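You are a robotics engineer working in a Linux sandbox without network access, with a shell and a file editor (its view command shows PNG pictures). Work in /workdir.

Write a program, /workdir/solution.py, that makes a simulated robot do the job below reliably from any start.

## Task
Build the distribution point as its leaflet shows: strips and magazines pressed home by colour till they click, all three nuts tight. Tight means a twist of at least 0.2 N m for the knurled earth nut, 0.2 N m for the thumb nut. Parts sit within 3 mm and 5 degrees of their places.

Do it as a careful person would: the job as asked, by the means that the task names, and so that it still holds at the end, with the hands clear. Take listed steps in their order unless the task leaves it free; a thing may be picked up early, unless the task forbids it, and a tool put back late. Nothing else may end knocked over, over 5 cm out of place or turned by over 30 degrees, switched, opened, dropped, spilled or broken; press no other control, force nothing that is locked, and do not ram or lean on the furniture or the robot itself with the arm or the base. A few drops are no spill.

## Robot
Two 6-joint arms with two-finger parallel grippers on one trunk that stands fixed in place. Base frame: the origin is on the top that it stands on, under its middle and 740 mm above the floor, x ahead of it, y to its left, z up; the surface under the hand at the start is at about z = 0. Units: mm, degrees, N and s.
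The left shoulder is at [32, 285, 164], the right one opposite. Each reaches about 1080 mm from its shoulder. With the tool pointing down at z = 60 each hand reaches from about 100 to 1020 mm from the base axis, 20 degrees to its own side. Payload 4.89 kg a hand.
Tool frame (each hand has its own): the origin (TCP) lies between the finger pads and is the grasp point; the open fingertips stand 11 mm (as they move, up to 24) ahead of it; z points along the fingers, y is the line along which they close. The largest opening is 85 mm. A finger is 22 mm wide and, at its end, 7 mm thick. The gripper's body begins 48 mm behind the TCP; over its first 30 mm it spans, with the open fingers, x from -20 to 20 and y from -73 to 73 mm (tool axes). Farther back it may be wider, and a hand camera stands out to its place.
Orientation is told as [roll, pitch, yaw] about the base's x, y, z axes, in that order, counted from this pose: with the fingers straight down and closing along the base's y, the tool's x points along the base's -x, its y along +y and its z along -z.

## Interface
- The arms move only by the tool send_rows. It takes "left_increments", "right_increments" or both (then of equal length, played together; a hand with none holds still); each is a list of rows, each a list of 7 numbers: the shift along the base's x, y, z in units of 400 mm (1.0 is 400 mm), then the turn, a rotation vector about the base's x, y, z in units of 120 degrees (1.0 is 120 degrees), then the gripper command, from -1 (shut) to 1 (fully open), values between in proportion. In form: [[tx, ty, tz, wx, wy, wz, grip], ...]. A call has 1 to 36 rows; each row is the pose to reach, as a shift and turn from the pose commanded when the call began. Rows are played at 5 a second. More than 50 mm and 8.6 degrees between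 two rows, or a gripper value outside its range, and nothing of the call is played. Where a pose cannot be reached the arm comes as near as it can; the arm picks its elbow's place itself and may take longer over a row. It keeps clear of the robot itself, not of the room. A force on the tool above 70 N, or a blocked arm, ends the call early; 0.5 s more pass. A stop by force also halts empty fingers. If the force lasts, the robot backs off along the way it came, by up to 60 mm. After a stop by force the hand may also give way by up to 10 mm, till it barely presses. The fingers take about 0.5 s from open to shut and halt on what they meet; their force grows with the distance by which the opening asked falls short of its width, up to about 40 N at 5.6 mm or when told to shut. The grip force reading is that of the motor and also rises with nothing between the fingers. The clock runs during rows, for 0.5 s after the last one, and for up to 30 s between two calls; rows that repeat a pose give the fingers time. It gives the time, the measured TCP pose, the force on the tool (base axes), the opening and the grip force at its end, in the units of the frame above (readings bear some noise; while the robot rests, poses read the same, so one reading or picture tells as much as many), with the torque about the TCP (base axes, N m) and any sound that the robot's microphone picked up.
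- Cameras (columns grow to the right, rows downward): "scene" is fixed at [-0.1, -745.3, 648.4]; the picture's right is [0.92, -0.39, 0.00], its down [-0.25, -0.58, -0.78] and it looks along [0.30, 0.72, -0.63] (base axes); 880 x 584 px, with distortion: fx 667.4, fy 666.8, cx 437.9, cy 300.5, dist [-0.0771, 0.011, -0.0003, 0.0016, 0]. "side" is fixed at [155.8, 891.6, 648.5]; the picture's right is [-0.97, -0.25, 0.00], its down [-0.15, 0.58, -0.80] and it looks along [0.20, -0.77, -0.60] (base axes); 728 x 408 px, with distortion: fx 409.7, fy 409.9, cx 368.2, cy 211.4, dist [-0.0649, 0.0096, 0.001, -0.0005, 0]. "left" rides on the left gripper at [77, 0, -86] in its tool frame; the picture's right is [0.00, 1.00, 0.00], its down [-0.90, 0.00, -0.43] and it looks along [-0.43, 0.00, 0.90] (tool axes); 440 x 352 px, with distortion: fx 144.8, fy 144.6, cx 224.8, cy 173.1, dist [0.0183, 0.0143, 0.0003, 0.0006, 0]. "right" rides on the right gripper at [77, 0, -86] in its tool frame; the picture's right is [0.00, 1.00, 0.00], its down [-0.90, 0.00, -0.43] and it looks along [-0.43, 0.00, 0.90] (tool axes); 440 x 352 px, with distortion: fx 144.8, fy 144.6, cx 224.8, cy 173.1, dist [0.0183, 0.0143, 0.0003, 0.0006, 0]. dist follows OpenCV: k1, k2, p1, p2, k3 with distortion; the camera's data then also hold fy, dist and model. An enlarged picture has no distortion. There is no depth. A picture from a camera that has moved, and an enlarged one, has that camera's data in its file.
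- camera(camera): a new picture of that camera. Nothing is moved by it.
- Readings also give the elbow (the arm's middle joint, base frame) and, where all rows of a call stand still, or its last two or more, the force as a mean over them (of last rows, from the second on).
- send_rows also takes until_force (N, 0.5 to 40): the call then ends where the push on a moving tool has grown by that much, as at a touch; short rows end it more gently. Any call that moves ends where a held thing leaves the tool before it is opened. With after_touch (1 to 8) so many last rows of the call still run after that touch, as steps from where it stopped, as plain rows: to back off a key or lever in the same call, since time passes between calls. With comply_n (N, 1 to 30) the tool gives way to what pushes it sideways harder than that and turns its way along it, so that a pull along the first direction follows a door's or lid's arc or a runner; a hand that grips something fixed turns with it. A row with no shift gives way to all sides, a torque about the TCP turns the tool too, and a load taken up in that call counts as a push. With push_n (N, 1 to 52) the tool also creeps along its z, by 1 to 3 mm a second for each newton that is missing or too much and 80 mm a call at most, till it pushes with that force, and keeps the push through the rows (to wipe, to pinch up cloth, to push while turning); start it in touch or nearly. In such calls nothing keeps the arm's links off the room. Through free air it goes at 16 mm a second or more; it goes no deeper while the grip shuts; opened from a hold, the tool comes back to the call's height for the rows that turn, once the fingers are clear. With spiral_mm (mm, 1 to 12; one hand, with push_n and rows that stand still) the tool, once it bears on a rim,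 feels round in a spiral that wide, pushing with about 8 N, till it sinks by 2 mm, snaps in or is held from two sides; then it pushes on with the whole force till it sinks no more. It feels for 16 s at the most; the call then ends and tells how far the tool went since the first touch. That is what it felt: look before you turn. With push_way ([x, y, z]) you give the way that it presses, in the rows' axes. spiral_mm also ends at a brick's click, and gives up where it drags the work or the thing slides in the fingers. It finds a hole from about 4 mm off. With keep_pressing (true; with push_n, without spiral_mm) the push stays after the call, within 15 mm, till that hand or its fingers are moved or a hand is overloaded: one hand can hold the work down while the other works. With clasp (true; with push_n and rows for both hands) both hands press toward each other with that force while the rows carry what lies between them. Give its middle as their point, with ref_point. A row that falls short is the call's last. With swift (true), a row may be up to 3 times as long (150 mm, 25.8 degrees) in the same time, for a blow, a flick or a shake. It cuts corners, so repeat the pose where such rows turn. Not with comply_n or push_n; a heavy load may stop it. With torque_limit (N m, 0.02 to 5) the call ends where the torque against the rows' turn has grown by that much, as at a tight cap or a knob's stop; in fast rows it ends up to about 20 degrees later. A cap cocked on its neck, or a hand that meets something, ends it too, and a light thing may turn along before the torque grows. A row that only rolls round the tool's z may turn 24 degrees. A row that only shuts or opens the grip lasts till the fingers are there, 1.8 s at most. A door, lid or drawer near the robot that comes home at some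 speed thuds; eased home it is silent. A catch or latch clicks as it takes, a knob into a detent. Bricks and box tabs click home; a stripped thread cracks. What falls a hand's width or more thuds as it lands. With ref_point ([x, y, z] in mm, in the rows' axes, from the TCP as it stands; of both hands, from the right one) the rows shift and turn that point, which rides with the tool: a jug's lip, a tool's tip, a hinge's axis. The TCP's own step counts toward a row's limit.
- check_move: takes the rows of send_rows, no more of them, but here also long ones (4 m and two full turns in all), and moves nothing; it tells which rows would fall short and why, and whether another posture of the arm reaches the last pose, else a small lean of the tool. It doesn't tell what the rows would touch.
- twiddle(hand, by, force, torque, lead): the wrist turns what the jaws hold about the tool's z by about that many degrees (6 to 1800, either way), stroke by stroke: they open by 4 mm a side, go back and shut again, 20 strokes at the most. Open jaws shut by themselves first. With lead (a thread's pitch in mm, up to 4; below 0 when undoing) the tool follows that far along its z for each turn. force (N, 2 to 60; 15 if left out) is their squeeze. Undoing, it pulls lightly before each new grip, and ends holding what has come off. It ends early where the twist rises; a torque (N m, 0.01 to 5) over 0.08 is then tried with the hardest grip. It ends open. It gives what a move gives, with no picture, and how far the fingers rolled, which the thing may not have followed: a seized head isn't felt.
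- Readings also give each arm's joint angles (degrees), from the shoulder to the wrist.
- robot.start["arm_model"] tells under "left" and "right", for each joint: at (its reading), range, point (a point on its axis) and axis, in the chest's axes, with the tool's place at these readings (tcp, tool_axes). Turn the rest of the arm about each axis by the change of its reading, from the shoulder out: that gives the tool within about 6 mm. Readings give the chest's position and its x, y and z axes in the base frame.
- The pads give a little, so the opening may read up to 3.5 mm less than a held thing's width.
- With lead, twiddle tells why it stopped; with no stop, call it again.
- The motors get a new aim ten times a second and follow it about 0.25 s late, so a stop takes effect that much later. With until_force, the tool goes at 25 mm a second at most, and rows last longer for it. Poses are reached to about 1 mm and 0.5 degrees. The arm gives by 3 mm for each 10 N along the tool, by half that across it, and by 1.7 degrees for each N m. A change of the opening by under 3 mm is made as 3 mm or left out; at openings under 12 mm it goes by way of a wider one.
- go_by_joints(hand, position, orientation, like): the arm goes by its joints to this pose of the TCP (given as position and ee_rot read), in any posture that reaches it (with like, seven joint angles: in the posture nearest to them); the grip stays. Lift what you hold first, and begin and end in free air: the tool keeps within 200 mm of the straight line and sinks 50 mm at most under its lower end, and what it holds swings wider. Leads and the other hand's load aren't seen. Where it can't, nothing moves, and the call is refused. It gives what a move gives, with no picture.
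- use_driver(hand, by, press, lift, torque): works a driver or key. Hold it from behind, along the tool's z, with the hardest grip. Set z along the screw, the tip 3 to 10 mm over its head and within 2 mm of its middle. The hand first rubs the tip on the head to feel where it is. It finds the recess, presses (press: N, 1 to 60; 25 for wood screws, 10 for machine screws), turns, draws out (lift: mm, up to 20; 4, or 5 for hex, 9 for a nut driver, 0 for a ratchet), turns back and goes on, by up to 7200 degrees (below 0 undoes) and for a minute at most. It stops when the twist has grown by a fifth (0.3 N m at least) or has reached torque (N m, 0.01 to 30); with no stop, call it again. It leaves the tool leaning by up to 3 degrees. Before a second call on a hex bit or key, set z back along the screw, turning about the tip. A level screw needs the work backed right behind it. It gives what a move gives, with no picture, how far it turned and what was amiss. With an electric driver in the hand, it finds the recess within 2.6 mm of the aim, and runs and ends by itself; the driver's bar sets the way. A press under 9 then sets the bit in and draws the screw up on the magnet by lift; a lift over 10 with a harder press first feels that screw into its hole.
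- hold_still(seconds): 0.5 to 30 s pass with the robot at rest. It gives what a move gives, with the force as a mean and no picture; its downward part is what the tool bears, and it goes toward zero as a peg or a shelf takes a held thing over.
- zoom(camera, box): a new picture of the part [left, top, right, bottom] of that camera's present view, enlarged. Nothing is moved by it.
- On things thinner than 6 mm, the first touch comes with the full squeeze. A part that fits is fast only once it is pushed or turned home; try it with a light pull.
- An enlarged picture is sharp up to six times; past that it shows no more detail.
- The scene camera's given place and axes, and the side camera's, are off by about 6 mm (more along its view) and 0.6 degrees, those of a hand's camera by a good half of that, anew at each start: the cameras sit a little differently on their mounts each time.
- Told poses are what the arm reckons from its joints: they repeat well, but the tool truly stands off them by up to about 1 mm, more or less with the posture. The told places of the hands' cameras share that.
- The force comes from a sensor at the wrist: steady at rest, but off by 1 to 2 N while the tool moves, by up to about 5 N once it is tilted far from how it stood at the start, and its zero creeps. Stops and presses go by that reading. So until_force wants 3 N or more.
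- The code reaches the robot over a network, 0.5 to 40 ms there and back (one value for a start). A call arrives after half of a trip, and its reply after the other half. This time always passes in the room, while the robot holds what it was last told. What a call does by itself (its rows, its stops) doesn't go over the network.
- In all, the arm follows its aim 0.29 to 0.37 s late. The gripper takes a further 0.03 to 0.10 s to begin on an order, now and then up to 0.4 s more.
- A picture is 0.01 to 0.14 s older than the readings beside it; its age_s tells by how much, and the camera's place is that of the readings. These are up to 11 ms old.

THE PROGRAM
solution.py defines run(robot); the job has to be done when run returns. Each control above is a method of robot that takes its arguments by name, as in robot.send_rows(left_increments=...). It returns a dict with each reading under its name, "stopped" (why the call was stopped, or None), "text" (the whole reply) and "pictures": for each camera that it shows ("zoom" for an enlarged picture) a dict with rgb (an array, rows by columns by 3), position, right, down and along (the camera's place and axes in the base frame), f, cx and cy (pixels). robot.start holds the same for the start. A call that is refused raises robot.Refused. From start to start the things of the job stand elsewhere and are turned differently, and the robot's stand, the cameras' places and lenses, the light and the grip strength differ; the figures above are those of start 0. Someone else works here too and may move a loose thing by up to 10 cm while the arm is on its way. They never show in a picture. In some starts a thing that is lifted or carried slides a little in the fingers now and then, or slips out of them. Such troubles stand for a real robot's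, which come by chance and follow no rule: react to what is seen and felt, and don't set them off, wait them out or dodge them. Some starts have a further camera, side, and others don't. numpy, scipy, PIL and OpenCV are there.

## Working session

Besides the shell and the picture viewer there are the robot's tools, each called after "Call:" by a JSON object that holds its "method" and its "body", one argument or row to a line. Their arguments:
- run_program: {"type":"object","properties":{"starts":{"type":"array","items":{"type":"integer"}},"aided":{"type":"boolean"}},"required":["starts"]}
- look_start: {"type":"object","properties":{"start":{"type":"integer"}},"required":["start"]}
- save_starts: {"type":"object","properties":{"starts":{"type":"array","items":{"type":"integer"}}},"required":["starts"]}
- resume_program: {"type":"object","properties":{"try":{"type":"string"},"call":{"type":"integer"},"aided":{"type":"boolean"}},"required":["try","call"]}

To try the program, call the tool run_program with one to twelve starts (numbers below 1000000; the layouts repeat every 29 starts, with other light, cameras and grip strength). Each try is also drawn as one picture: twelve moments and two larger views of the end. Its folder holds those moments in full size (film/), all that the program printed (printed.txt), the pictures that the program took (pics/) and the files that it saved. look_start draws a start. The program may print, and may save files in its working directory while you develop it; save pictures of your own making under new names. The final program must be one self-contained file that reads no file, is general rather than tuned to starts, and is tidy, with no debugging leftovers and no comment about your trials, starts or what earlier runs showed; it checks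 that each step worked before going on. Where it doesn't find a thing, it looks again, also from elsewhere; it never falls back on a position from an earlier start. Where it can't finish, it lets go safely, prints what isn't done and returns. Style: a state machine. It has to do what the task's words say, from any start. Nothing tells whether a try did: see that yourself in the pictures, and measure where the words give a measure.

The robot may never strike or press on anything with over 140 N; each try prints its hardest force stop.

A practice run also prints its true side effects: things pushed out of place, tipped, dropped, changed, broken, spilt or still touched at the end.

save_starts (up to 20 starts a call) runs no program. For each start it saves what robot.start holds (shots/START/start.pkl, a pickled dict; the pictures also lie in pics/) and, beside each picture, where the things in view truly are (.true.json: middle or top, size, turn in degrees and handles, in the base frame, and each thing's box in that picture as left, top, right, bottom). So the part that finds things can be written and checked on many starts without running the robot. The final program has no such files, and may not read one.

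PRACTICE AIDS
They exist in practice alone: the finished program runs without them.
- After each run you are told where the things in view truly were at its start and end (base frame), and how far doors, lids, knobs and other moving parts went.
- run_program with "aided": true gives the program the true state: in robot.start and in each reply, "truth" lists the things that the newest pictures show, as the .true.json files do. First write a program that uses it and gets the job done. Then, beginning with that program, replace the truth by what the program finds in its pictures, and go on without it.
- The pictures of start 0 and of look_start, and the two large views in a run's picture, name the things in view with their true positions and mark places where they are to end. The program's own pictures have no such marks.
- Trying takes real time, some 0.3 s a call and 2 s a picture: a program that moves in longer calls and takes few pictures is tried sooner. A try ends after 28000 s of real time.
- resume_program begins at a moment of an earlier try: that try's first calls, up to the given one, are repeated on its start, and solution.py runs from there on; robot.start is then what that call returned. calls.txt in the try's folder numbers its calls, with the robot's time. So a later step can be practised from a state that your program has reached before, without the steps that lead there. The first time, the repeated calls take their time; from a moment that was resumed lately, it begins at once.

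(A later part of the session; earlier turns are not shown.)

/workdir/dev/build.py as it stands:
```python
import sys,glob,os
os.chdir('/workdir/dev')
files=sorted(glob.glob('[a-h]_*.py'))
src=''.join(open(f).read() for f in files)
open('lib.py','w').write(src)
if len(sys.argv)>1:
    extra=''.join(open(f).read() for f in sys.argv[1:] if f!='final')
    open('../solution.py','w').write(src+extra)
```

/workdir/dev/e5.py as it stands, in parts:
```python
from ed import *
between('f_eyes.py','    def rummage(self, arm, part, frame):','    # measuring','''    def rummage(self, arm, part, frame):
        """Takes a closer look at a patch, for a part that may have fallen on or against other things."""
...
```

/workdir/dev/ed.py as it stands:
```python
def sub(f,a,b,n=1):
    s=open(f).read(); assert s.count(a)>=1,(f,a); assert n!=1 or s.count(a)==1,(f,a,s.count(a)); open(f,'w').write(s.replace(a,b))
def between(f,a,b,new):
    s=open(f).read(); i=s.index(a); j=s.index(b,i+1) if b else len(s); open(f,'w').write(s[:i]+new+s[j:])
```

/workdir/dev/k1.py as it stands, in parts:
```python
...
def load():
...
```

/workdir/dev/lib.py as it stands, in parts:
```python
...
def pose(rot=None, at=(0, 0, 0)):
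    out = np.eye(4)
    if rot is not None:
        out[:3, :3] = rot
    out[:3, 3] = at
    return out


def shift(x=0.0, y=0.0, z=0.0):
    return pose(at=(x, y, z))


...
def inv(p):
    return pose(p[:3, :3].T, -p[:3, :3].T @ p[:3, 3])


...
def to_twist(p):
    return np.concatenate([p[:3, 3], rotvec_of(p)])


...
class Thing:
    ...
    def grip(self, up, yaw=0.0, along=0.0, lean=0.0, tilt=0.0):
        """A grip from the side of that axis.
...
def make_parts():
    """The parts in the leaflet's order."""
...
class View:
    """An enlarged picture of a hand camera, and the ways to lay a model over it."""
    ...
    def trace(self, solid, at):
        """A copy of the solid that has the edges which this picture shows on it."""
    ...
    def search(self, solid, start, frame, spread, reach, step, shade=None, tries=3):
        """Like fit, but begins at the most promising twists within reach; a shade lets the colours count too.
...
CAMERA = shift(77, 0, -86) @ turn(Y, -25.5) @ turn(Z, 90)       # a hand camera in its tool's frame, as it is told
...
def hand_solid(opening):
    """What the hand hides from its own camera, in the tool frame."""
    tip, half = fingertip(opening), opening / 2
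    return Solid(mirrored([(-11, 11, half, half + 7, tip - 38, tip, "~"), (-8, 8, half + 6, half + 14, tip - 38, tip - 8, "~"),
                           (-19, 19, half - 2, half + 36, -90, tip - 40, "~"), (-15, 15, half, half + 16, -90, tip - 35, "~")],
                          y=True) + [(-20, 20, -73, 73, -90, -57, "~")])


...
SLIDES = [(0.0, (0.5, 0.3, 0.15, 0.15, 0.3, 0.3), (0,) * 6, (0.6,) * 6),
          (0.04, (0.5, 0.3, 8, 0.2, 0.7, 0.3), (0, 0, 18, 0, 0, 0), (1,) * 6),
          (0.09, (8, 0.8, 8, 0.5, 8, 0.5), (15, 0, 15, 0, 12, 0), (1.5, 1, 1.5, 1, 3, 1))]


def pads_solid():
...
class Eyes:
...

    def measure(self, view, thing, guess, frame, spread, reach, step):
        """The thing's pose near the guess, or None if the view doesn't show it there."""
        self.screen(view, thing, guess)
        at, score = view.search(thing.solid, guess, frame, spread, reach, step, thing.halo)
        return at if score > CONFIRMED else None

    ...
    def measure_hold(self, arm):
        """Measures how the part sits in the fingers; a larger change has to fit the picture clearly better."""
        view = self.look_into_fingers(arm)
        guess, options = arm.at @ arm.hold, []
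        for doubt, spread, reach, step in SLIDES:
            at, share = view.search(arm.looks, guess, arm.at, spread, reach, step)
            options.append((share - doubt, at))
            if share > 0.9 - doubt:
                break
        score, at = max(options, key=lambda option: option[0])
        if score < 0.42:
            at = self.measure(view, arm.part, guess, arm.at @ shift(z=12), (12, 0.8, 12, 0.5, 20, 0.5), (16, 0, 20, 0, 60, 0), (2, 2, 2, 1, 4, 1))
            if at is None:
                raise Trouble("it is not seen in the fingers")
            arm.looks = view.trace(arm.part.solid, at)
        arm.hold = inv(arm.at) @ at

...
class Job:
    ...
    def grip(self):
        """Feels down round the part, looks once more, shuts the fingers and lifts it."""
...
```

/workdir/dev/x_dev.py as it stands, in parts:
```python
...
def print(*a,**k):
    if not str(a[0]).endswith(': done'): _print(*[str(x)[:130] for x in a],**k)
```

```bash
cd /workdir/dev; grep -n "self.measure(" f_eyes.py; cat > /tmp/e.py <<'E'
from ed import *
sub('f_eyes.py','''    def measure(self, view, thing, guess, frame, spread, reach, step):
''','''    def measure(self, view, thing, guess, frame, spread, reach, step, tries=3):
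''')
sub('f_eyes.py','''view.search(thing.solid, guess, frame, spread, reach, step, thing.halo)
''','''view.search(thing.solid, guess, frame, spread, reach, step, thing.halo, tries)
''')
sub('f_eyes.py','''            at = self.measure(view, arm.part, guess, arm.at @ shift(z=12), (12, 0.8, 12, 0.5, 20, 0.5), (16, 0, 20, 0, 60, 0), (2, 2, 2, 1, 4, 1))
''','''            at = self.measure(view, arm.part, guess, arm.at @ shift(z=12), *SWUNG, tries=16)
''')
sub('f_eyes.py','''(1.5, 1, 1.5, 1, 3, 1))]
''','''(1.5, 1, 1.5, 1, 3, 1))]
SWUNG = (12, 0.8, 12, 0.5, 20, 0.5), (16, 0, 20, 0, 60, 0), (2, 2, 2, 1, 4, 1)      # the search for one that has swung far round
''')
E
PYTHONPATH=. python3 /tmp/e.py; python3 build.py x_dev.py x_r115.py; python3 - <<'E'
import sys,time; sys.path.insert(0,'/workdir/dev')
from lib import *
import json
def pic(n):
    p=json.load(open(f'/workdir/runs/032_start115/pics/{n}_zoom.json')); p['rgb']=cv2.imread(f'/workdir/runs/032_start115/pics/{n}_zoom.png')[:,:,::-1].copy(); return p
np.set_printoptions(precision=1,suppress=True)
part=make_parts()[8]
view=View(pic(433),np.eye(4)); tool=view.pose@inv(CAMERA)
at,q=view.search(part.solid,tool@inv(part.grip(np.array((0,1,0),float),0,38)),tool,(3,3,1,0.5,0.5,0.5),(4.5,4.5,0,0,0,0),(1.5,)*6,'orange')
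hold=inv(tool)@at; looks=view.trace(part.solid,at)
for n in (435,438,449):
  v=View(pic(n),np.eye(4)); t=v.pose@inv(CAMERA); v.screens=[(hand_solid(27),t)]
  for doubt,sp,re_,st in SLIDES:
    a,q=v.search(looks,t@hold,t,sp,re_,st); print(n,'slide',round(q-doubt,2),to_twist(inv(t)@a@inv(hold)))
  for tries in (3,10,16,30):
    t0=time.time(); a,q=v.search(part.solid,t@hold,t@shift(z=12),*SWUNG,'orange',tries); print(n,tries,round(q,2),to_twist(inv(t)@a@inv(hold)),round(time.time()-t0,1))
E
```

```text
243:            at = self.measure(view, arm.part, guess, arm.at @ shift(z=12), (12, 0.8, 12, 0.5, 20, 0.5), (16, 0, 20, 0, 60, 0), (2, 2, 2, 1, 4, 1))
254:        at = self.measure(view, part, guess, guess @ pose(at=part.middle), (3, 3, 3, 1, 1, 1), (4.5, 4.5, 4.5, 0, 0, 0), (1.5,) * 6)
435 slide 0.38 [-0.3 -0.3 -0.   0.  -0.   0.4]
435 slide 0.37 [ 0.   0.2 16.4 -0.  -0.4 -0.2]
435 slide 0.4 [ -4.8   0.2  17.2  -0.2 -12.6  -0.1]
435 3 0.77 [  0.5   0.5  21.3   0.4 -20.9   1.1] 0.6
435 10 0.88 [  7.9   0.3  22.3  -0.4 -29.1   1.6] 0.9
435 16 0.88 [  7.9   0.3  22.3  -0.4 -29.    1.6] 1.1
435 30 0.89 [  8.    0.3  22.2  -0.4 -29.1   1.6] 1.5
438 slide 0.33 [ 0.  -0.2 -0.  -0.   0.2  0.3]
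438 slide 0.39 [-0.4 -0.2 16.7  0.  -0.3  0.5]
438 slide 0.31 [-1.4  0.  15.   0.5 -7.8  0.5]
438 3 0.71 [ 11.5   0.3  20.4  -0.6 -40.6   0.8] 0.5
438 10 0.71 [ 11.5   0.3  20.4  -0.6 -40.6   0.8] 0.8
438 16 0.71 [ 11.5   0.3  20.4  -0.6 -40.6   0.8] 1.1
438 30 0.71 [ 17.7   0.2  19.2  -0.5 -47.1   1.2] 1.6
449 slide 0.35 [ 0.1 -0.2  0.1  0.  -0.1  0.4]
449 slide 0.38 [ 0.2 -0.2 16.2  0.  -0.6  0.6]
449 slide 0.27 [  1.1   0.5  15.6   1.  -14.    0.5]
449 3 0.66 [ 15.5   0.1  17.8  -1.  -45.6   0.6] 0.5
449 10 0.69 [ 16.7   0.3  20.   -0.6 -46.4   0.6] 0.8
449 16 0.71 [ -0.5   0.3  19.9  -0.3 -19.7   0.8] 1.0
449 30 0.71 [ 15.8   0.2  19.3  -1.1 -44.5   0.5] 1.5
```

Call:
{"method": "resume_program", "body": {
  "try": "032_start115",
  "call": 399
}}

```text
start 115: the program ran to its end; ended at 1183 s after 225 calls; force stops 0; side effects: none; picture: runs/034_start115/film.png
truly, at the start (base frame, mm): distribution case middle [301.0, -45.0, 49.0], turned 179.0 degrees; cable grommet middle [473.0, -228.0, 10.0], turned 173.0 degrees; cable grommet middle [530.0, -301.0, 10.0], turned -136.0 degrees; earth bar middle [455.0, -391.0, 6.0], turned 139.0 degrees; case cover middle [244.0, 214.0, 38.0], turned 149.0 degrees; terminal strip middle [413.0, -224.0, 16.0], turned -105.0 degrees; arrester magazine middle [349.0, -405.0, 14.0], turned -2.0 degrees; terminal strip middle [123.0, -252.0, 10.0], turned 70.0 degrees; arrester magazine middle [244.0, -316.0, 11.0], turned 67.0 degrees; terminal strip middle [333.0, -261.0, 16.0], turned -115.0 degrees; arrester magazine middle [277.0, -516.0, 11.0], turned 76.0 degrees; knurled earth nut middle [481.0, -174.0, 8.0], turned -79.0 degrees; thumb nut middle [472.0, 29.0, 8.0], turned 97.0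 degrees; thumb nut middle [468.0, -70.0, 8.0], turned 113.0 degrees; distribution point leaflet middle [616.0, 43.0, 133.0], turned -88.0 degrees
truly, at the end (base frame, mm): distribution case middle [301.0, -43.0, 49.0], turned 179.0 degrees; cable grommet middle [238.0, 49.0, 22.0], turned 179.0 degrees; cable grommet middle [367.0, 47.0, 22.0], turned -1.0 degrees; earth bar middle [302.0, 17.0, 28.0], turned 180.0 degrees; case cover middle [302.0, -44.0, 70.0], turned 179.0 degrees; terminal strip middle [300.0, -107.0, 38.0], turned -1.0 degrees; arrester magazine middle [300.0, -107.0, 57.0], turned -1.0 degrees; terminal strip middle [301.0, -69.0, 38.0], turned -1.0 degrees; arrester magazine middle [301.0, -69.0, 57.0], turned 179.0 degrees; terminal strip middle [301.0, -31.0, 38.0], turned -1.0 degrees; arrester magazine middle [301.0, -31.0, 57.0], turned 179.0 degrees; knurled earth nut middle [302.0, 17.0, 42.0], turned -68.0 degrees; thumb nut middle [388.0, -45.0, 94.0], turned 55.0 degrees; thumb nut middle [214.0, -42.0, 94.0], turned 82.0 degrees; scrap tray middle [385.0, 485.0, 13.0], turned -93.0 degrees
truly, parts that move: white kit box lid flap turns from 90 (shut) to 0 (open) degrees: 0 at the start, 0 to 0 on the way, 0 at the end; white kit box right lid wing turns from 90 (shut) to 0 (open) degrees: 0 at the start, 0 to 0 on the way, 0 at the end
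hold 0.8111427286501105 [36.5 14.2 19.9 90.0 0.1 -0.1]
hold now [29.7 14.9 57.1 87.4 -21.0 23.9]
[('case', True), ('orange magazine', False), ('blue magazine', True), ('cover', True), ('first thumb nut', True), ('second thumb n
end t 1183.0 calls 225
```

```bash
cd /workdir/dev; grep -a "STATE\|TROUBLE\|CRASH" ../runs/034_start115/log.txt | cut -c1-160 | head -40; ls ../runs | tail -4
```

```text
## STATE find orange magazine right t=609 call=3 way=None HOLD=[29.7 14.9 57.1 87.4 -21.0 23.9]
## STATE choose orange magazine right t=661 call=48 way=None HOLD=[29.7 14.9 57.1 87.4 -21.0 23.9]
## STATE hand_over orange magazine right t=661 call=48 way=None HOLD=[29.7 14.9 57.1 87.4 -21.0 23.9]
## STATE choose orange magazine left t=687 call=65 way=None HOLD=[-6.9 0.1 29.9 -0.4 -179.9 0.1]
## STATE carry orange magazine left t=687 call=65 way=None HOLD=[-6.9 0.1 29.9 -0.4 -179.9 0.1]
## STATE line_up orange magazine left t=698 call=73 way=None HOLD=[-6.8 0.0 29.9 -0.2 -179.8 0.1]
## STATE press orange magazine left t=705 call=78 way=None HOLD=[-6.8 0.0 29.9 -0.2 -179.9 0.1]
## STATE release orange magazine left t=710 call=80 way=None HOLD=[-6.8 0.0 29.9 -0.2 -179.9 0.1]
## STATE choose orange magazine left t=716 call=83 way=None
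## STATE check orange magazine left t=716 call=83 way=None
## STATE choose orange magazine left t=716 call=85 way=None
## STATE approach blue magazine left t=716 call=85 way=None
## STATE grip blue magazine left t=722 call=89 way=(0, 38)
## STATE choose blue magazine left t=732 call=97 way=(0, 38) hold=[0.2 -0.0 -0.3 0.0 0.1 -0.0]
## STATE carry blue magazine left t=732 call=97 way=(0, 38) hold=[0.2 -0.0 -0.3 0.0 0.1 -0.0]
## STATE line_up blue magazine left t=735 call=102 way=(0, 38) hold=[0.2 -0.0 -0.3 0.0 0.2 -0.0]
## STATE press blue magazine left t=743 call=110 way=(0, 38) hold=[0.2 -0.0 -0.3 0.0 0.2 0.0]
## STATE release blue magazine left t=748 call=112 way=(0, 38) hold=[0.2 -0.0 -0.3 0.0 0.2 0.0]
## STATE choose blue magazine left t=754 call=115 way=(0, 38)
## STATE check blue magazine left t=754 call=115 way=(0, 38)
## STATE choose blue magazine left t=754 call=117 way=(0, 38)
## STATE approach cover left t=754 call=117 way=None
## STATE grip cover left t=760 call=121 way=(5, 30)
## STATE choose cover left t=770 call=129 way=(5, 30) hold=[-0.4 -0.1 -0.2 0.0 0.3 -0.1]
## STATE carry cover left t=770 call=129 way=(5, 30) hold=[-0.4 -0.1 -0.2 0.0 0.3 -0.1]
## STATE line_up cover left t=773 call=134 way=(5, 30) hold=[-0.4 -0.2 -0.2 0.0 0.4 -0.0]
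## STATE press cover left t=781 call=139 way=(5, 30) hold=[-0.5 -0.2 -0.2 0.0 0.4 -0.0]
## STATE release cover left t=785 call=141 way=(5, 30) hold=[-0.5 -0.2 -0.2 0.0 0.4 -0.0]
## STATE choose cover left t=791 call=144 way=(5, 30)
## STATE check cover left t=791 call=144 way=(5, 30)
## STATE choose cover left t=791 call=146 way=(5, 30)
## STATE approach first thumb nut left t=791 call=146 way=None
## STATE grip first thumb nut left t=798 call=150 way=(0, 42)
## STATE choose first thumb nut left t=810 call=158 way=(0, 42) hold=[-0.3 0.1 0.0 0.1 0.4 -0.0]
## STATE carry first thumb nut left t=810 call=158 way=(0, 42) hold=[-0.3 0.1 0.0 0.1 0.4 -0.0]
## STATE line_up first thumb nut left t=813 call=163 way=(0, 42) hold=[-0.4 0.1 0.1 0.1 0.5 -0.0]
## STATE press first thumb nut left t=824 call=171 way=(0, 42) hold=[-0.4 0.1 0.1 0.1 0.5 0.0]
## STATE tighten first thumb nut left t=831 call=174 way=(0, 42) hold=[-0.4 0.1 0.1 0.1 0.5 0.0]
## STATE check first thumb nut left t=986 call=183 way=(0, 42)
## STATE choose first thumb nut left t=986 call=185 way=(0, 42)
032_start115
032_start116
032_start118
034_start115
```

```bash
cd /workdir/dev; python3 build.py final; cp ../solution.py final_v2.py; diff final_v1.py final_v2.py; python3 -m pyflakes ../solution.py 2>&1 | head; cd ../runs; for d in 02[2-9]_* 03*; do echo $d $(stat -c '%w' $d | cut -c12-19) $(stat -c '%y' $d/calls.txt 2>/dev/null| cut -c12-19) $(wc -l < $d/calls.txt); done
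```

```text
1152c1152
<         if arm.slack(stance) < 0:
---
>         if arm.slack(stance) < -AMPLE:
1478a1479
> SWUNG = (12, 0.8, 12, 0.5, 20, 0.5), (16, 0, 20, 0, 60, 0), (2, 2, 2, 1, 4, 1)      # the search for one that has swung far round
1656c1657
<     def measure(self, view, thing, guess, frame, spread, reach, step):
---
>     def measure(self, view, thing, guess, frame, spread, reach, step, tries=3):
1659c1660
<         at, score = view.search(thing.solid, guess, frame, spread, reach, step, thing.halo)
---
>         at, score = view.search(thing.solid, guess, frame, spread, reach, step, thing.halo, tries)
1708c1709
<             at = self.measure(view, arm.part, guess, arm.at @ shift(z=12), (12, 0.8, 12, 0.5, 20, 0.5), (16, 0, 20, 0, 60, 0), (2, 2, 2, 1, 4, 1))
---
>             at = self.measure(view, arm.part, guess, arm.at @ shift(z=12), *SWUNG, tries=16)
1964c1965
<         if not meetings:
---
>         if not meetings or self.setbacks["hold"] > 1:
1972a1974
>         offered = self.eyes.measure_offered(taker)
1974c1976
<         taker.slide(self.eyes.measure_offered(taker) @ grip @ shift(z=-HOVER * 0.6))
---
>         taker.slide(offered @ grip @ shift(z=-HOVER * 0.6))
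2153a2156
>                 arm.engaged = False     # if the straight way back is barred, a route is planned from where it ends
python3.13: No module named pyflakes
022_start23 02:48:57 00:00:00 385
022_start25 02:48:57 00:00:00 773
022_start27 02:48:55 00:00:00 608
022_start28 02:48:57 00:00:00 669
023_start16 03:45:30 00:00:00 672
023_start19 03:45:29 00:00:00 404
023_start20 03:45:28 00:00:00 357
023_start56 03:45:28 00:00:00 556
024_start0 04:27:40 00:00:00 682
024_start5 04:27:42 00:00:00 677
025_start33 05:00:08 00:00:00 618
025_start45 05:00:07 00:00:00 757
025_start48 05:00:05 00:00:00 661
025_start49 05:00:06 00:00:00 402
026_start49 05:42:23 00:00:00 208
027_start1 06:02:00 00:00:00 164
027_start14 06:01:59 00:00:00 212
027_start19 06:02:00 00:00:00 249
027_start7 06:02:02 00:00:00 139
028_start30 06:37:08 00:00:00 531
028_start35 06:37:09 00:00:00 527
028_start77 06:37:09 00:00:00 553
028_start78 06:37:09 00:00:00 698
029_start36 07:30:39 00:00:00 1115
029_start37 07:30:40 00:00:00 721
029_start38 07:31:12 00:00:00 747
029_start39 07:31:12 00:00:00 503
029_start40 07:30:39 00:00:00 704
029_start41 07:31:10 00:00:00 615
029_start42 07:30:39 00:00:00 584
029_start43 07:31:08 00:00:00 583
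030_start102 15:39:47 00:00:00 556
030_start104 15:39:46 00:00:00 565
030_start105 15:39:46 00:00:00 582
030_start108 15:39:46 00:00:00 614
031_start109 16:23:46 00:00:00 520
031_start110 16:23:49 00:00:00 531
031_start111 16:23:49 00:00:00 519
031_start112 16:23:47 00:00:00 576
032_start113 17:07:19 00:00:00 549
032_start115 17:07:18 00:00:00 555
032_start116 17:07:18 00:00:00 562
032_start118 17:07:19 00:00:00 535
034_start115 17:39:10 00:00:00 624
```

```bash
cd /workdir/runs; for d in 028_* 029_* 03*; do echo $d $(stat -c '%w' $d | cut -c12-19) $(stat -c '%y' $d | cut -c12-19) $(stat -c '%w' $d/calls.txt | cut -c12-19) $(wc -l < $d/calls.txt) $(tail -1 $d/calls.txt); done
```

```text
028_start30 06:37:08 07:14:34 07:14:34 531 531 1135.0 s send_rows
028_start35 06:37:09 07:14:21 07:14:21 527 527 1143.3 s send_rows
028_start77 06:37:09 07:16:50 07:16:50 553 553 1193.6 s send_rows
028_start78 06:37:09 07:26:13 07:26:13 698 698 1492.0 s send_rows
029_start36 07:30:39 15:27:39 15:27:39 1115 1115 13495.0 s twiddle
029_start37 07:30:40 08:14:24 08:14:24 721 721 1493.2 s send_rows
029_start38 07:31:12 08:14:38 08:14:38 747 747 1477.6 s hold_still
029_start39 07:31:12 08:03:39 08:03:38 503 503 1109.1 s send_rows
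029_start40 07:30:39 08:11:32 08:11:32 704 704 1414.4 s send_rows
029_start41 07:31:10 08:06:08 08:06:08 615 615 1227.0 s send_rows
029_start42 07:30:39 08:03:07 08:03:07 584 584 875.6 s hold_still
029_start43 07:31:08 08:05:42 08:05:42 583 583 1195.0 s send_rows
030_start102 15:39:47 16:18:28 16:18:27 556 556 1158.2 s send_rows
030_start104 15:39:46 16:18:15 16:18:14 565 565 1155.3 s send_rows
030_start105 15:39:46 16:20:43 16:20:43 582 582 1243.6 s send_rows
030_start108 15:39:46 16:20:23 16:20:22 614 614 1284.2 s send_rows
031_start109 16:23:46 16:54:16 16:54:16 520 520 1131.8 s send_rows
031_start110 16:23:49 16:53:54 16:53:54 531 531 1117.1 s send_rows
031_start111 16:23:49 16:53:45 16:53:45 519 519 1128.0 s send_rows
031_start112 16:23:47 16:56:45 16:56:45 576 576 1188.6 s send_rows
032_start113 17:07:19 17:32:08 17:32:08 549 549 1140.3 s send_rows
032_start115 17:07:18 17:24:22 17:24:22 555 555 793.4 s send_rows
032_start116 17:07:18 17:32:20 17:32:20 562 562 1119.9 s send_rows
032_start118 17:07:19 17:30:56 17:30:56 535 535 1081.4 s send_rows
034_start115 17:39:10 18:06:47 18:06:47 624 624 1183.0 s send_rows
```

Call:
{"method": "run_program", "body": {
  "starts": [119,120,121,122,123,124,125,144]
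}}

```text
start 119: the program ran to its end; ended at 1168 s after 575 calls; force stops 0; side effects: none; picture: runs/035_start119/film.png
truly, at the start (base frame, mm): distribution case middle [330.0, -35.0, 49.0], turned -90.0 degrees; cable grommet middle [235.0, -176.0, 10.0], turned 70.0 degrees; cable grommet middle [493.0, -132.0, 10.0], turned -124.0 degrees; earth bar middle [205.0, -338.0, 6.0], turned 124.0 degrees; case cover middle [236.0, 231.0, 38.0], turned 156.0 degrees; terminal strip middle [441.0, -261.0, 10.0], turned -6.0 degrees; arrester magazine middle [449.0, -369.0, 11.0], turned 157.0 degrees; terminal strip middle [136.0, -146.0, 10.0], turned -179.0 degrees; arrester magazine middle [316.0, -368.0, 14.0], turned -2.0 degrees; terminal strip middle [317.0, -257.0, 16.0], turned -102.0 degrees; arrester magazine middle [236.0, -449.0, 11.0], turned 22.0 degrees; knurled earth nut middle [389.0, -205.0, 8.0], turned 71.0 degrees; thumb nut middle [461.0, 65.0, 8.0], turned 56.0 degrees; thumb nut middle [468.0, -63.0, 8.0], turned 123.0 degrees; distribution point leaflet middle [626.0, -35.0, 133.0], turned -90.0 degrees
truly, at the end (base frame, mm): distribution case middle [328.0, -34.0, 49.0], turned -90.0 degrees; cable grommet middle [236.0, 31.0, 22.0], turned 89.0 degrees; cable grommet middle [235.0, -98.0, 22.0], turned -90.0 degrees; earth bar middle [268.0, -34.0, 28.0], turned 89.0 degrees; case cover middle [328.0, -35.0, 70.0], turned 89.0 degrees; terminal strip middle [392.0, -34.0, 38.0], turned 90.0 degrees; arrester magazine middle [392.0, -34.0, 57.0], turned 90.0 degrees; terminal strip middle [354.0, -34.0, 38.0], turned 90.0 degrees; arrester magazine middle [354.0, -34.0, 57.0], turned 90.0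 degrees; terminal strip middle [316.0, -34.0, 38.0], turned -90.0 degrees; arrester magazine middle [316.0, -34.0, 57.0], turned 90.0 degrees; knurled earth nut middle [268.0, -33.0, 42.0], turned 103.0 degrees; thumb nut middle [327.0, -121.0, 94.0], turned 121.0 degrees; thumb nut middle [328.0, 53.0, 94.0], turned 129.0 degrees; scrap tray middle [385.0, 485.0, 13.0], turned -93.0 degrees; knurled cover nut middle [299.0, 725.0, 70.0], turned -90.0 degrees
truly, parts that move: white kit box lid flap turns from 90 (shut) to 0 (open) degrees: 0 at the start, 0 to 0 on the way, 0 at the end; white kit box right lid wing turns from 90 (shut) to 0 (open) degrees: 0 at the start, 0 to 0 on the way, 0 at the end
earth bar: done
earth nut: done
first grommet: done
second grommet: done
green strip: done
orange strip: done
blue strip: done
green magazine: the left arm would come too near the robot
green magazine: the left arm would come too near the robot
green magazine: done
orange magazine: done
blue magazine: done
cover: done
first thumb nut: done
second thumb nut: done

start 120: the program ran to its end; ended at 1097 s after 554 calls; force stops 0; side effects: none; picture: runs/035_start120/film.png
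truly, at the start (base frame, mm): distribution case middle [319.0, 78.0, 49.0], turned -94.0 degrees; cable grommet middle [355.0, -147.0, 10.0], turned -11.0 degrees; cable grommet middle [455.0, -250.0, 10.0], turned -153.0 degrees; earth bar middle [178.0, -295.0, 6.0], turned -147.0 degrees; case cover middle [359.0, 358.0, 38.0], turned -117.0 degrees; terminal strip middle [416.0, -132.0, 16.0], turned -75.0 degrees; arrester magazine middle [301.0, -299.0, 14.0], turned 6.0 degrees; terminal strip middle [119.0, -62.0, 10.0], turned 91.0 degrees; arrester magazine middle [317.0, -235.0, 14.0], turned 7.0 degrees; terminal strip middle [229.0, -111.0, 10.0], turned 21.0 degrees; arrester magazine middle [418.0, -394.0, 11.0], turned -80.0 degrees; knurled earth nut middle [477.0, -75.0, 8.0], turned 62.0 degrees; thumb nut middle [473.0, 148.0, 8.0], turned -105.0 degrees; thumb nut middle [491.0, -2.0, 8.0], turned -83.0 degrees; distribution point leaflet middle [629.0, 64.0, 133.0], turned -91.0 degrees
truly, at the end (base frame, mm): distribution case middle [316.0, 80.0, 49.0], turned -94.0 degrees; cable grommet middle [229.0, 151.0, 22.0], turned 86.0 degrees; cable grommet middle [219.0, 22.0, 22.0], turned -94.0 degrees; earth bar middle [256.0, 84.0, 28.0], turned -94.0 degrees; case cover middle [316.0, 80.0, 70.0], turned -94.0 degrees; terminal strip middle [379.0, 75.0, 38.0], turned -94.0 degrees; arrester magazine middle [379.0, 75.0, 57.0], turned 86.0 degrees; terminal strip middle [341.0, 78.0, 38.0], turned 86.0 degrees; arrester magazine middle [341.0, 78.0, 57.0], turned 86.0 degrees; terminal strip middle [304.0, 80.0, 38.0], turned 86.0 degrees; arrester magazine middle [304.0, 80.0, 57.0], turned 86.0 degrees; knurled earth nut middle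 [256.0, 84.0, 42.0], turned 135.0 degrees; thumb nut middle [322.0, 166.0, 94.0], turned -101.0 degrees; thumb nut middle [309.0, -7.0, 94.0], turned -114.0 degrees; scrap tray middle [385.0, 585.0, 13.0], turned -93.0 degrees
truly, parts that move: white kit box left lid wing turns from 90 (shut) to 0 (open) degrees: 0 at the start, 0 to 0 on the way, 0 at the end; white kit box lid flap turns from 90 (shut) to 0 (open) degrees: 0 at the start, 0 to 0 on the way, 0 at the end; white kit box lid turns from 90 (shut) to 0 (open) degrees: 0 at the start, 0 to 0 on the way, 0 at the end; white kit box right lid wing turns from 90 (shut) to 0 (open) degrees: 0 at the start, 0 to 0 on the way, 0 at the end
earth bar: done
earth nut: done
first grommet: done
second grommet: done
green strip: done
orange strip: done
blue strip: done
green magazine: done
orange magazine: done
blue magazine: done
cover: done
first thumb nut: done
second thumb nut: done

start 121: the program ran to its end; ended at 1266 s after 621 calls; force stops 0; side effects: none; picture: runs/035_start121/film.png
truly, at the start (base frame, mm): distribution case middle [260.0, 115.0, 49.0], turned -92.0 degrees; cable grommet middle [404.0, -59.0, 10.0], turned -71.0 degrees; cable grommet middle [375.0, -312.0, 10.0], turned -163.0 degrees; earth bar middle [403.0, -154.0, 6.0], turned -63.0 degrees; case cover middle [284.0, 390.0, 38.0], turned 66.0 degrees; terminal strip middle [344.0, -107.0, 16.0], turned -88.0 degrees; arrester magazine middle [161.0, -265.0, 14.0], turned 7.0 degrees; terminal strip middle [151.0, -90.0, 10.0], turned -177.0 degrees; arrester magazine middle [256.0, -188.0, 14.0], turned 2.0 degrees; terminal strip middle [256.0, -85.0, 16.0], turned -79.0 degrees;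 arrester magazine middle [308.0, -370.0, 11.0], turned -108.0 degrees; knurled earth nut middle [399.0, 13.0, 8.0], turned 74.0 degrees; thumb nut middle [400.0, 193.0, 8.0], turned -130.0 degrees; thumb nut middle [407.0, 109.0, 8.0], turned 107.0 degrees; distribution point leaflet middle [578.0, 84.0, 133.0], turned -91.0 degrees
truly, at the end (base frame, mm): distribution case middle [257.0, 114.0, 49.0], turned -93.0 degrees; cable grommet middle [169.0, 183.0, 22.0], turned -93.0 degrees; earth bar middle [197.0, 117.0, 28.0], turned -93.0 degrees; case cover middle [258.0, 114.0, 70.0], turned 88.0 degrees; terminal strip middle [321.0, 111.0, 38.0], turned -93.0 degrees; arrester magazine middle [321.0, 111.0, 57.0], turned 87.0 degrees; terminal strip middle [283.0, 113.0, 38.0], turned 87.0 degrees; arrester magazine middle [283.0, 113.0, 57.0], turned 88.0 degrees; terminal strip middle [245.0, 114.0, 38.0], turned -92.0 degrees; arrester magazine middle [245.0, 114.0, 57.0], turned 87.0 degrees; knurled earth nut middle [197.0, 116.0, 42.0], turned 110.0 degrees; thumb nut middle [253.0, 27.0, 94.0], turned -106.0 degrees; thumb nut middle [261.0, 201.0, 94.0], turned 140.0 degrees
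truly, parts that move: white kit box right lid wing turns from 90 (shut) to 0 (open) degrees: 0 at the start, 0 to 0 on the way, 0 at the end; white kit box lid turns from 90 (shut) to 0 (open) degrees: 0 at the start, 0 to 0 on the way, 0 at the end; white kit box lid flap turns from 90 (shut) to 0 (open) degrees: 0 at the start, 0 to 0 on the way, 0 at the end; white kit box right back ear turns from 90 (shut) to 0 (open) degrees: 0 at the start, 0 to 0 on the way, 0 at the end; white kit box back wall turns from 90 (shut) to 0 (open) degrees: -0 at the start, -0 to -0 on the way, -0 at the end; white kit box left back ear turns from 90 (shut) to 0 (open) degrees: 0 at the start, 0 to 0 on the way, 0 at the end
earth bar: done
earth nut: done
first grommet: done
second grommet: done
green strip: done
orange strip: it slipped out of the fingers
orange strip: done
blue strip: done
green magazine: it slipped out of the fingers
green magazine: done
orange magazine: done
blue magazine: done
cover: done
first thumb nut: done
second thumb nut: done

start 122: the program ran to its end; ended at 1142 s after 559 calls; force stops 0; side effects: none; picture: runs/035_start122/film.png
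truly, at the start (base frame, mm): distribution case middle [321.0, -44.0, 49.0], turned -92.0 degrees; cable grommet middle [553.0, -359.0, 10.0], turned -180.0 degrees; cable grommet middle [494.0, -353.0, 10.0], turned -150.0 degrees; earth bar middle [75.0, -71.0, 6.0], turned 43.0 degrees; case cover middle [332.0, 253.0, 38.0], turned 179.0 degrees; terminal strip middle [399.0, -242.0, 16.0], turned -100.0 degrees; arrester magazine middle [301.0, -402.0, 14.0], turned 10.0 degrees; terminal strip middle [149.0, -179.0, 16.0], turned -94.0 degrees; arrester magazine middle [318.0, -334.0, 14.0], turned 3.0 degrees; terminal strip middle [344.0, -230.0, 16.0], turned -97.0 degrees; arrester magazine middle [269.0, -467.0, 11.0], turned 175.0 degrees; knurled earth nut middle [470.0, -78.0, 8.0], turned -106.0 degrees; thumb nut middle [338.0, 109.0, 8.0], turned -2.0 degrees; thumb nut middle [477.0, 8.0, 8.0], turned -47.0 degrees; distribution point leaflet middle [625.0, 6.0, 133.0], turned -92.0 degrees
truly, at the end (base frame, mm): distribution case middle [318.0, -44.0, 49.0], turned -93.0 degrees; cable grommet middle [223.0, -104.0, 22.0], turned -93.0 degrees; cable grommet middle [230.0, 26.0, 22.0], turned -93.0 degrees; earth bar middle [259.0, -41.0, 28.0], turned 87.0 degrees; case cover middle [319.0, -45.0, 70.0], turned 87.0 degrees; terminal strip middle [382.0, -48.0, 38.0], turned -93.0 degrees; arrester magazine middle [382.0, -48.0, 57.0], turned 87.0 degrees; terminal strip middle [344.0, -46.0, 38.0], turned 87.0 degrees; arrester magazine middle [344.0, -46.0, 57.0], turned 87.0 degrees; terminal strip middle [306.0, -44.0, 38.0], turned -93.0 degrees; arrester magazine middle [306.0, -44.0, 57.0], turned 87.0 degrees; knurled earth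 nut middle [258.0, -41.0, 42.0], turned -99.0 degrees; thumb nut middle [314.0, -131.0, 94.0], turned 94.0 degrees; thumb nut middle [323.0, 43.0, 94.0], turned -95.0 degrees; scrap tray middle [385.0, 485.0, 13.0], turned -93.0 degrees; knurled cover nut middle [299.0, 725.0, 70.0], turned -90.0 degrees
truly, parts that move: white kit box lid flap turns from 90 (shut) to 0 (open) degrees: 0 at the start, 0 to 0 on the way, 0 at the end; white kit box right lid wing turns from 90 (shut) to 0 (open) degrees: 0 at the start, 0 to 0 on the way, 0 at the end
earth bar: done
earth nut: done
first grommet: it slipped out of the fingers
first grommet: done
second grommet: done
green strip: done
orange strip: it slipped out of the fingers
orange strip: done
blue strip: done
green magazine: done
orange magazine: done
blue magazine: done
cover: done
first thumb nut: done
second thumb nut: done

start 123: the program ran to its end; ended at 1213 s after 569 calls; force stops 0; side effects: none; picture: runs/035_start123/film.png
truly, at the start (base frame, mm): distribution case middle [330.0, 65.0, 49.0], turned -90.0 degrees; cable grommet middle [473.0, 125.0, 10.0], turned -116.0 degrees; cable grommet middle [152.0, 2.0, 10.0], turned 70.0 degrees; earth bar middle [126.0, -261.0, 6.0], turned -167.0 degrees; case cover middle [274.0, 382.0, 38.0], turned -174.0 degrees; terminal strip middle [444.0, -113.0, 10.0], turned 164.0 degrees; arrester magazine middle [245.0, -333.0, 14.0], turned 14.0 degrees; terminal strip middle [165.0, -158.0, 10.0], turned 90.0 degrees; arrester magazine middle [407.0, -274.0, 14.0], turned 31.0 degrees; terminal strip middle [275.0, -180.0, 10.0], turned 141.0 degrees; arrester magazine middle [285.0, -445.0, 11.0], turned -70.0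 degrees; knurled earth nut middle [477.0, -49.0, 8.0], turned 87.0 degrees; thumb nut middle [477.0, 187.0, 8.0], turned -153.0 degrees; thumb nut middle [481.0, 62.0, 8.0], turned 76.0 degrees; distribution point leaflet middle [631.0, 73.0, 133.0], turned -89.0 degrees
truly, at the end (base frame, mm): distribution case middle [326.0, 65.0, 49.0], turned -91.0 degrees; cable grommet middle [233.0, 2.0, 22.0], turned -91.0 degrees; cable grommet middle [236.0, 132.0, 22.0], turned 89.0 degrees; earth bar middle [266.0, 66.0, 28.0], turned -91.0 degrees; case cover middle [326.0, 65.0, 70.0], turned 89.0 degrees; terminal strip middle [390.0, 64.0, 38.0], turned 89.0 degrees; arrester magazine middle [390.0, 64.0, 57.0], turned 89.0 degrees; terminal strip middle [352.0, 65.0, 38.0], turned 89.0 degrees; arrester magazine middle [352.0, 65.0, 57.0], turned 89.0 degrees; terminal strip middle [314.0, 65.0, 38.0], turned 89.0 degrees; arrester magazine middle [314.0, 65.0, 57.0], turned 89.0 degrees; knurled earth nut middle [266.0, 66.0, 42.0], turned 74.0 degrees; thumb nut middle [324.0, -22.0, 94.0], turned 24.0 degrees; thumb nut middle [327.0, 152.0, 94.0], turned 80.0 degrees
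truly, parts that move: white kit box left lid wing turns from 90 (shut) to 0 (open) degrees: 0 at the start, 0 to 0 on the way, 0 at the end; white kit box lid flap turns from 90 (shut) to 0 (open) degrees: 0 at the start, 0 to 0 on the way, 0 at the end; white kit box left back ear turns from 90 (shut) to 0 (open) degrees: 0 at the start, 0 to 0 on the way, 0 at the end; white kit box right lid wing turns from 90 (shut) to 0 (open) degrees: 0 at the start, 0 to 0 on the way, 0 at the end; white kit box back wall turns from 90 (shut) to 0 (open) degrees: -0 at the start, -0 to -0 on the way, -0 at the end; white kit box lid turns from 90 (shut) to 0 (open) degrees: 0 at the start, 0 to 0 on the way, 0 at the end
earth bar: done
earth nut: done
first grommet: done
second grommet: done
green strip: done
orange strip: done
blue strip: done
green magazine: done
orange magazine: done
blue magazine: done
cover: done
first thumb nut: done
second thumb nut: done

start 124: the program ran to its end; ended at 1349 s after 696 calls; force stops 0; side effects: none; picture: runs/035_start124/film.png
truly, at the start (base frame, mm): distribution case middle [281.0, 104.0, 49.0], turned 59.0 degrees; cable grommet middle [528.0, -258.0, 10.0], turned -42.0 degrees; cable grommet middle [85.0, -42.0, 10.0], turned 122.0 degrees; earth bar middle [411.0, -272.0, 6.0], turned 143.0 degrees; case cover middle [295.0, 373.0, 38.0], turned -89.0 degrees; terminal strip middle [414.0, -146.0, 10.0], turned 2.0 degrees; arrester magazine middle [208.0, -323.0, 11.0], turned 0.0 degrees; terminal strip middle [243.0, -141.0, 16.0], turned -85.0 degrees; arrester magazine middle [285.0, -257.0, 14.0], turned 13.0 degrees; terminal strip middle [294.0, -151.0, 16.0], turned -81.0 degrees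; arrester magazine middle [424.0, -413.0, 11.0], turned 13.0 degrees; knurled earth nut middle [463.0, -40.0, 8.0], turned -101.0 degrees; thumb nut middle [484.0, 146.0, 8.0], turned -47.0 degrees; thumb nut middle [485.0, 55.0, 8.0], turned 101.0 degrees; distribution point leaflet middle [626.0, 65.0, 133.0], turned -90.0 degrees
truly, at the end (base frame, mm): distribution case middle [281.0, 103.0, 49.0], turned 58.0 degrees; cable grommet middle [325.0, -1.0, 22.0], turned 58.0 degrees; cable grommet middle [393.0, 110.0, 22.0], turned 58.0 degrees; earth bar middle [332.0, 71.0, 28.0], turned 58.0 degrees; case cover middle [282.0, 104.0, 70.0], turned -122.0 degrees; terminal strip middle [227.0, 137.0, 38.0], turned -122.0 degrees; arrester magazine middle [227.0, 137.0, 57.0], turned 58.0 degrees; terminal strip middle [259.0, 116.0, 38.0], turned -122.0 degrees; arrester magazine middle [259.0, 116.0, 57.0], turned 58.0 degrees; terminal strip middle [291.0, 96.0, 38.0], turned -122.0 degrees; arrester magazine middle [291.0, 96.0, 57.0], turned -122.0 degrees; knurled earth nut middle [332.0, 71.0, 42.0], turned -28.0 degrees; thumb nut middle [327.0, 177.0, 94.0], turned -24.0 degrees; thumb nut middle [235.0, 29.0, 94.0], turned 77.0 degrees; scrap tray middle [385.0, 585.0, 13.0], turned -93.0 degrees
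truly, parts that move: white kit box lid flap turns from 90 (shut) to 0 (open) degrees: 0 at the start, 0 to 0 on the way, 0 at the end; white kit box right lid wing turns from 90 (shut) to 0 (open) degrees: 0 at the start, 0 to 0 on the way, 0 at the end
earth bar: done
earth nut: the earth nut is not where it was
earth nut: done
first grommet: done
second grommet: done
green strip: done
orange strip: done
blue strip: done
green magazine: done
orange magazine: done
blue magazine: done
cover: done
first thumb nut: done
second thumb nut: done

start 125: the program ran to its end; ended at 1130 s after 549 calls; force stops 0; side effects: none; picture: runs/035_start125/film.png
truly, at the start (base frame, mm): distribution case middle [323.0, 86.0, 49.0], turned -91.0 degrees; cable grommet middle [479.0, -334.0, 10.0], turned -37.0 degrees; cable grommet middle [475.0, -42.0, 10.0], turned -6.0 degrees; earth bar middle [472.0, 20.0, 6.0], turned 46.0 degrees; case cover middle [358.0, 356.0, 38.0], turned 136.0 degrees; terminal strip middle [366.0, -122.0, 16.0], turned -79.0 degrees; arrester magazine middle [384.0, -326.0, 14.0], turned 0.0 degrees; terminal strip middle [217.0, -107.0, 10.0], turned 141.0 degrees; arrester magazine middle [273.0, -278.0, 14.0], turned 0.0 degrees; terminal strip middle [311.0, -138.0, 16.0], turned -97.0 degrees; arrester magazine middle [311.0, -433.0, 11.0], turned 84.0 degrees; knurled earth nut middle [470.0, -109.0, 8.0], turned -133.0 degrees; thumb nut middle [457.0, 169.0, 8.0], turned -116.0 degrees; thumb nut middle [477.0, 88.0, 8.0], turned 86.0 degrees; distribution point leaflet middle [619.0, 70.0, 133.0], turned -89.0 degrees
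truly, at the end (base frame, mm): distribution case middle [320.0, 88.0, 49.0], turned -92.0 degrees; cable grommet middle [225.0, 27.0, 22.0], turned 88.0 degrees; cable grommet middle [231.0, 157.0, 22.0], turned 88.0 degrees; earth bar middle [260.0, 91.0, 28.0], turned 88.0 degrees; case cover middle [320.0, 88.0, 70.0], turned 88.0 degrees; terminal strip middle [384.0, 85.0, 38.0], turned -93.0 degrees; arrester magazine middle [384.0, 85.0, 57.0], turned 88.0 degrees; terminal strip middle [346.0, 87.0, 38.0], turned -92.0 degrees; arrester magazine middle [346.0, 87.0, 57.0], turned 88.0 degrees; terminal strip middle [308.0, 88.0, 38.0], turned -92.0 degrees; arrester magazine middle [308.0, 88.0, 57.0], turned 87.0 degrees; knurled earth nut middle [260.0, 90.0, 42.0], turned -97.0 degrees; thumb nut middle [316.0, 1.0, 94.0], turned -159.0 degrees; thumb nut middle [324.0, 175.0, 94.0], turned 80.0 degrees; scrap tray middle [385.0, 585.0, 13.0], turned -93.0 degrees
truly, parts that move: white kit box lid flap turns from 90 (shut) to 0 (open) degrees: 0 at the start, 0 to 0 on the way, 0 at the end; white kit box right lid wing turns from 90 (shut) to 0 (open) degrees: 0 at the start, 0 to 0 on the way, 0 at the end
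earth bar: done
earth nut: done
first grommet: done
second grommet: done
green strip: done
orange strip: the orange strip is not where it was
orange strip: done
blue strip: done
green magazine: done
orange magazine: done
blue magazine: done
cover: done
first thumb nut: done
second thumb nut: done

start 144: the program ran to its end; ended at 1342 s after 659 calls; force stops 0; side effects: none; picture: runs/035_start144/film.png
truly, at the start (base frame, mm): distribution case middle [301.0, -45.0, 49.0], turned 179.0 degrees; cable grommet middle [473.0, -228.0, 10.0], turned 173.0 degrees; cable grommet middle [530.0, -301.0, 10.0], turned -136.0 degrees; earth bar middle [455.0, -391.0, 6.0], turned 139.0 degrees; case cover middle [244.0, 214.0, 38.0], turned 149.0 degrees; terminal strip middle [413.0, -224.0, 16.0], turned -105.0 degrees; arrester magazine middle [349.0, -405.0, 14.0], turned -2.0 degrees; arrester magazine middle [244.0, -316.0, 11.0], turned 67.0 degrees; terminal strip middle [333.0, -261.0, 16.0], turned -115.0 degrees; arrester magazine middle [277.0, -516.0, 11.0], turned 76.0 degrees; knurled earth nut middle [481.0, -174.0, 8.0], turned -79.0 degrees; thumb nut middle [472.0, 29.0, 8.0], turned 97.0 degrees; thumb nut middle [468.0, -70.0, 8.0], turned 113.0 degrees; distribution point leaflet middle [616.0, 43.0, 133.0], turned -88.0 degrees; white kit box lid flap middle [150.0, -711.0, 1.0], turned to 0.0 degrees (shut 90.0, open 0.0)
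truly, at the end (base frame, mm): distribution case middle [298.0, -42.0, 49.0], turned -180.0 degrees; cable grommet middle [233.0, 49.0, 22.0], turned -179.0 degrees; cable grommet middle [363.0, 51.0, 22.0], turned 0.0 degrees; earth bar middle [298.0, 18.0, 28.0], turned -179.0 degrees; case cover middle [299.0, -42.0, 70.0], turned -179.0 degrees; terminal strip middle [298.0, -106.0, 38.0], turned 0.0 degrees; arrester magazine middle [298.0, -106.0, 57.0], turned 0.0 degrees; terminal strip middle [298.0, -68.0, 38.0], turned 0.0 degrees; arrester magazine middle [298.0, -68.0, 57.0], turned 0.0 degrees; terminal strip middle [298.0, -30.0, 38.0], turned -180.0 degrees; arrester magazine middle [298.0, -30.0, 57.0], turned -180.0 degrees; knurled earth nut middle [298.0, 18.0, 42.0], turned -100.0 degrees; thumb nut middle [211.0, -43.0, 94.0], turned 174.0 degrees; thumb nut middle [385.0, -42.0, 94.0], turned 129.0 degrees
truly, parts that move: white kit box lid flap turns from 90 (shut) to 0 (open) degrees: 0 at the start, 0 to 0 on the way, 0 at the end; white kit box left lid wing turns from 90 (shut) to 0 (open) degrees: 0 at the start, 0 to 0 on the way, 0 at the end; white kit box right lid wing turns from 90 (shut) to 0 (open) degrees: 0 at the start, 0 to 0 on the way, 0 at the end; white kit box lid turns from 90 (shut) to 0 (open) degrees: 0 at the start, 0 to 0 on the way, 0 at the end
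earth bar: done
earth nut: the earth nut is not where it was
earth nut: done
first grommet: done
second grommet: done
green strip: it slipped out of the fingers
green strip: done
orange strip: it slipped out of the fingers
orange strip: done
blue strip: done
green magazine: done
orange magazine: done
blue magazine: done
cover: done
first thumb nut: done
second thumb nut: done
```

```bash
cd /workdir; cmp solution.py dev/final_v2.py && cmp solution.py runs/035_start121/solution.py && echo "solution.py is the version that was run"
python3 - <<'E'
import numpy as np
# true end places as the run reported them: case (x,y,yaw); parts (kind,x,y,z,yaw)
T={
119:((328,-34,-90),[('g',236,31,22,89),('g',235,-98,22,-90),('b',268,-34,28,89),('c',328,-35,70,89),('s',392,-34,38,90),('m',392,-34,57,90),('s',354,-34,38,90),('m',354,-34,57,90),('s',316,-34,38,-90),('m',316,-34,57,90),('e',268,-33,42,0),('t',327,-121,94,0),('t',328,53,94,0)]),
120:((316,80,-94),[('g',229,151,22,86),('g',219,22,22,-94),('b',256,84,28,-94),('c',316,80,70,-94),('s',379,75,38,-94),('m',379,75,57,86),('s',341,78,38,86),('m',341,78,57,86),('s',304,80,38,86),('m',304,80,57,86),('e',256,84,42,0),('t',322,166,94,0),('t',309,-7,94,0)]),
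121:((257,114,-93),[('g',169,183,22,-93),('b',197,117,28,-93),('c',258,114,70,88),('s',321,111,38,-93),('m',321,111,57,87),('s',283,113,38,87),('m',283,113,57,88),('s',245,114,38,-92),('m',245,114,57,87),('e',197,116,42,0),('t',253,27,94,0),('t',261,201,94,0)]),
122:((318,-44,-93),[('g',223,-104,22,-93),('g',230,26,22,-93),('b',259,-41,28,87),('c',319,-45,70,87),('s',382,-48,38,-93),('m',382,-48,57,87),('s',344,-46,38,87),('m',344,-46,57,87),('s',306,-44,38,-93),('m',306,-44,57,87),('e',258,-41,42,0),('t',314,-131,94,0),('t',323,43,94,0)]),
123:((326,65,-91),[('g',233,2,22,-91),('g',236,132,22,89),('b',266,66,28,-91),('c',326,65,70,89),('s',390,64,38,89),('m',390,64,57,89),('s',352,65,38,89),('m',352,65,57,89),('s',314,65,38,89),('m',314,65,57,89),('e',266,66,42,0),('t',324,-22,94,0),('t',327,152,94,0)]),
124:((281,103,58),[('g',325,-1,22,58),('g',393,110,22,58),('b',332,71,28,58),('c',282,104,70,-122),('s',227,137,38,-122),('m',227,137,57,58),('s',259,116,38,-122),('m',259,116,57,58),('s',291,96,38,-122),('m',291,96,57,-122),('e',332,71,42,0),('t',327,177,94,0),('t',235,29,94,0)]),
125:((320,88,-92),[('g',225,27,22,88),('g',231,157,22,88),('b',260,91,28,88),('c',320,88,70,88),('s',384,85,38,-93),('m',384,85,57,88),('s',346,87,38,-92),('m',346,87,57,88),('s',308,88,38,-92),('m',308,88,57,87),('e',260,90,42,0),('t',316,1,94,0),('t',324,175,94,0)]),
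144:((298,-42,-180),[('g',233,49,22,-179),('g',363,51,22,0),('b',298,18,28,-179),('c',299,-42,70,-179),('s',298,-106,38,0),('m',298,-106,57,0),('s',298,-68,38,0),('m',298,-68,57,0),('s',298,-30,38,-180),('m',298,-30,57,-180),('e',298,18,42,0),('t',211,-43,94,0),('t',385,-42,94,0)])}
S={'g':[(65,-92,22),(-65,-92,22)],'b':[(0,-60,28)],'e':[(0,-60,42)],'c':[(0,0,70)],'s':[(0,y,38) for y in(-12,26,64)],'m':[(0,y,57) for y in(-12,26,64)],'t':[(87,0,94),(-87,0,94)]}
for n,((x,y,a),P) in T.items():
    c,s=np.cos(np.radians(a)),np.sin(np.radians(a)); D=[];A=[]
    for k,px,py,pz,pa in P:
        l=np.array([c*(px-x)+s*(py-y),-s*(px-x)+c*(py-y),pz]); D.append(min(np.linalg.norm(l-q) for q in S[k]))
        if k not in 'et': A.append(abs((pa-a+90)%180-90))
    print(n,len(P),'parts; worst %.1f mm, %d deg'%(max(D),max(A)))
E
ls runs/035_start121/film; ls runs/035_start121/pics/*.png | tail -8
echo; grep -n "open(\|pickle\|truth\|imwrite\|/workdir" solution.py; sed -n 1,28p solution.py
```

```text
solution.py is the version that was run
119 13 parts; worst 1.4 mm, 1 deg
120 13 parts; worst 1.0 mm, 0 deg
121 12 parts; worst 1.1 mm, 1 deg
122 13 parts; worst 1.4 mm, 0 deg
123 13 parts; worst 0.9 mm, 0 deg
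124 13 parts; worst 1.4 mm, 0 deg
125 13 parts; worst 1.1 mm, 1 deg
144 13 parts; worst 1.0 mm, 1 deg
00_0s.png
01_23s.png
02_57s.png
03_85s.png
04_125s.png
05_285s.png
06_397s.png
07_495s.png
08_683s.png
09_843s.png
10_1158s.png
11_1266s.png
runs/035_start121/pics/640_zoom.png
runs/035_start121/pics/642_zoom.png
runs/035_start121/pics/645_zoom.png
runs/035_start121/pics/646_zoom.png
runs/035_start121/pics/650_zoom.png
runs/035_start121/pics/651_zoom.png
runs/035_start121/pics/668_zoom.png
runs/035_start121/pics/669_zoom.png

"""Builds the distribution point: earth bar and nut, grommets, strips, magazines, cover and thumb nuts.

The hand cameras are calibrated on the fingers, every thing is measured by fitting its edges to enlarged
pictures, and a state machine takes the parts through find, pick, turn over, fit and check.
Units are mm, degrees, N and s; poses are 4 x 4 matrices in the base frame unless named otherwise.
"""
import collections
import contextlib
import copy
import dataclasses
import functools
import itertools
import math
import re
import typing

import cv2
import numpy as np
from scipy.spatial.transform import Rotation

# ---------------------------------------------------------------------------------------------- geometry

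X, Y, Z = np.eye(3)


def pose(rot=None, at=(0, 0, 0)):
    out = np.eye(4)
    if rot is not None:
```

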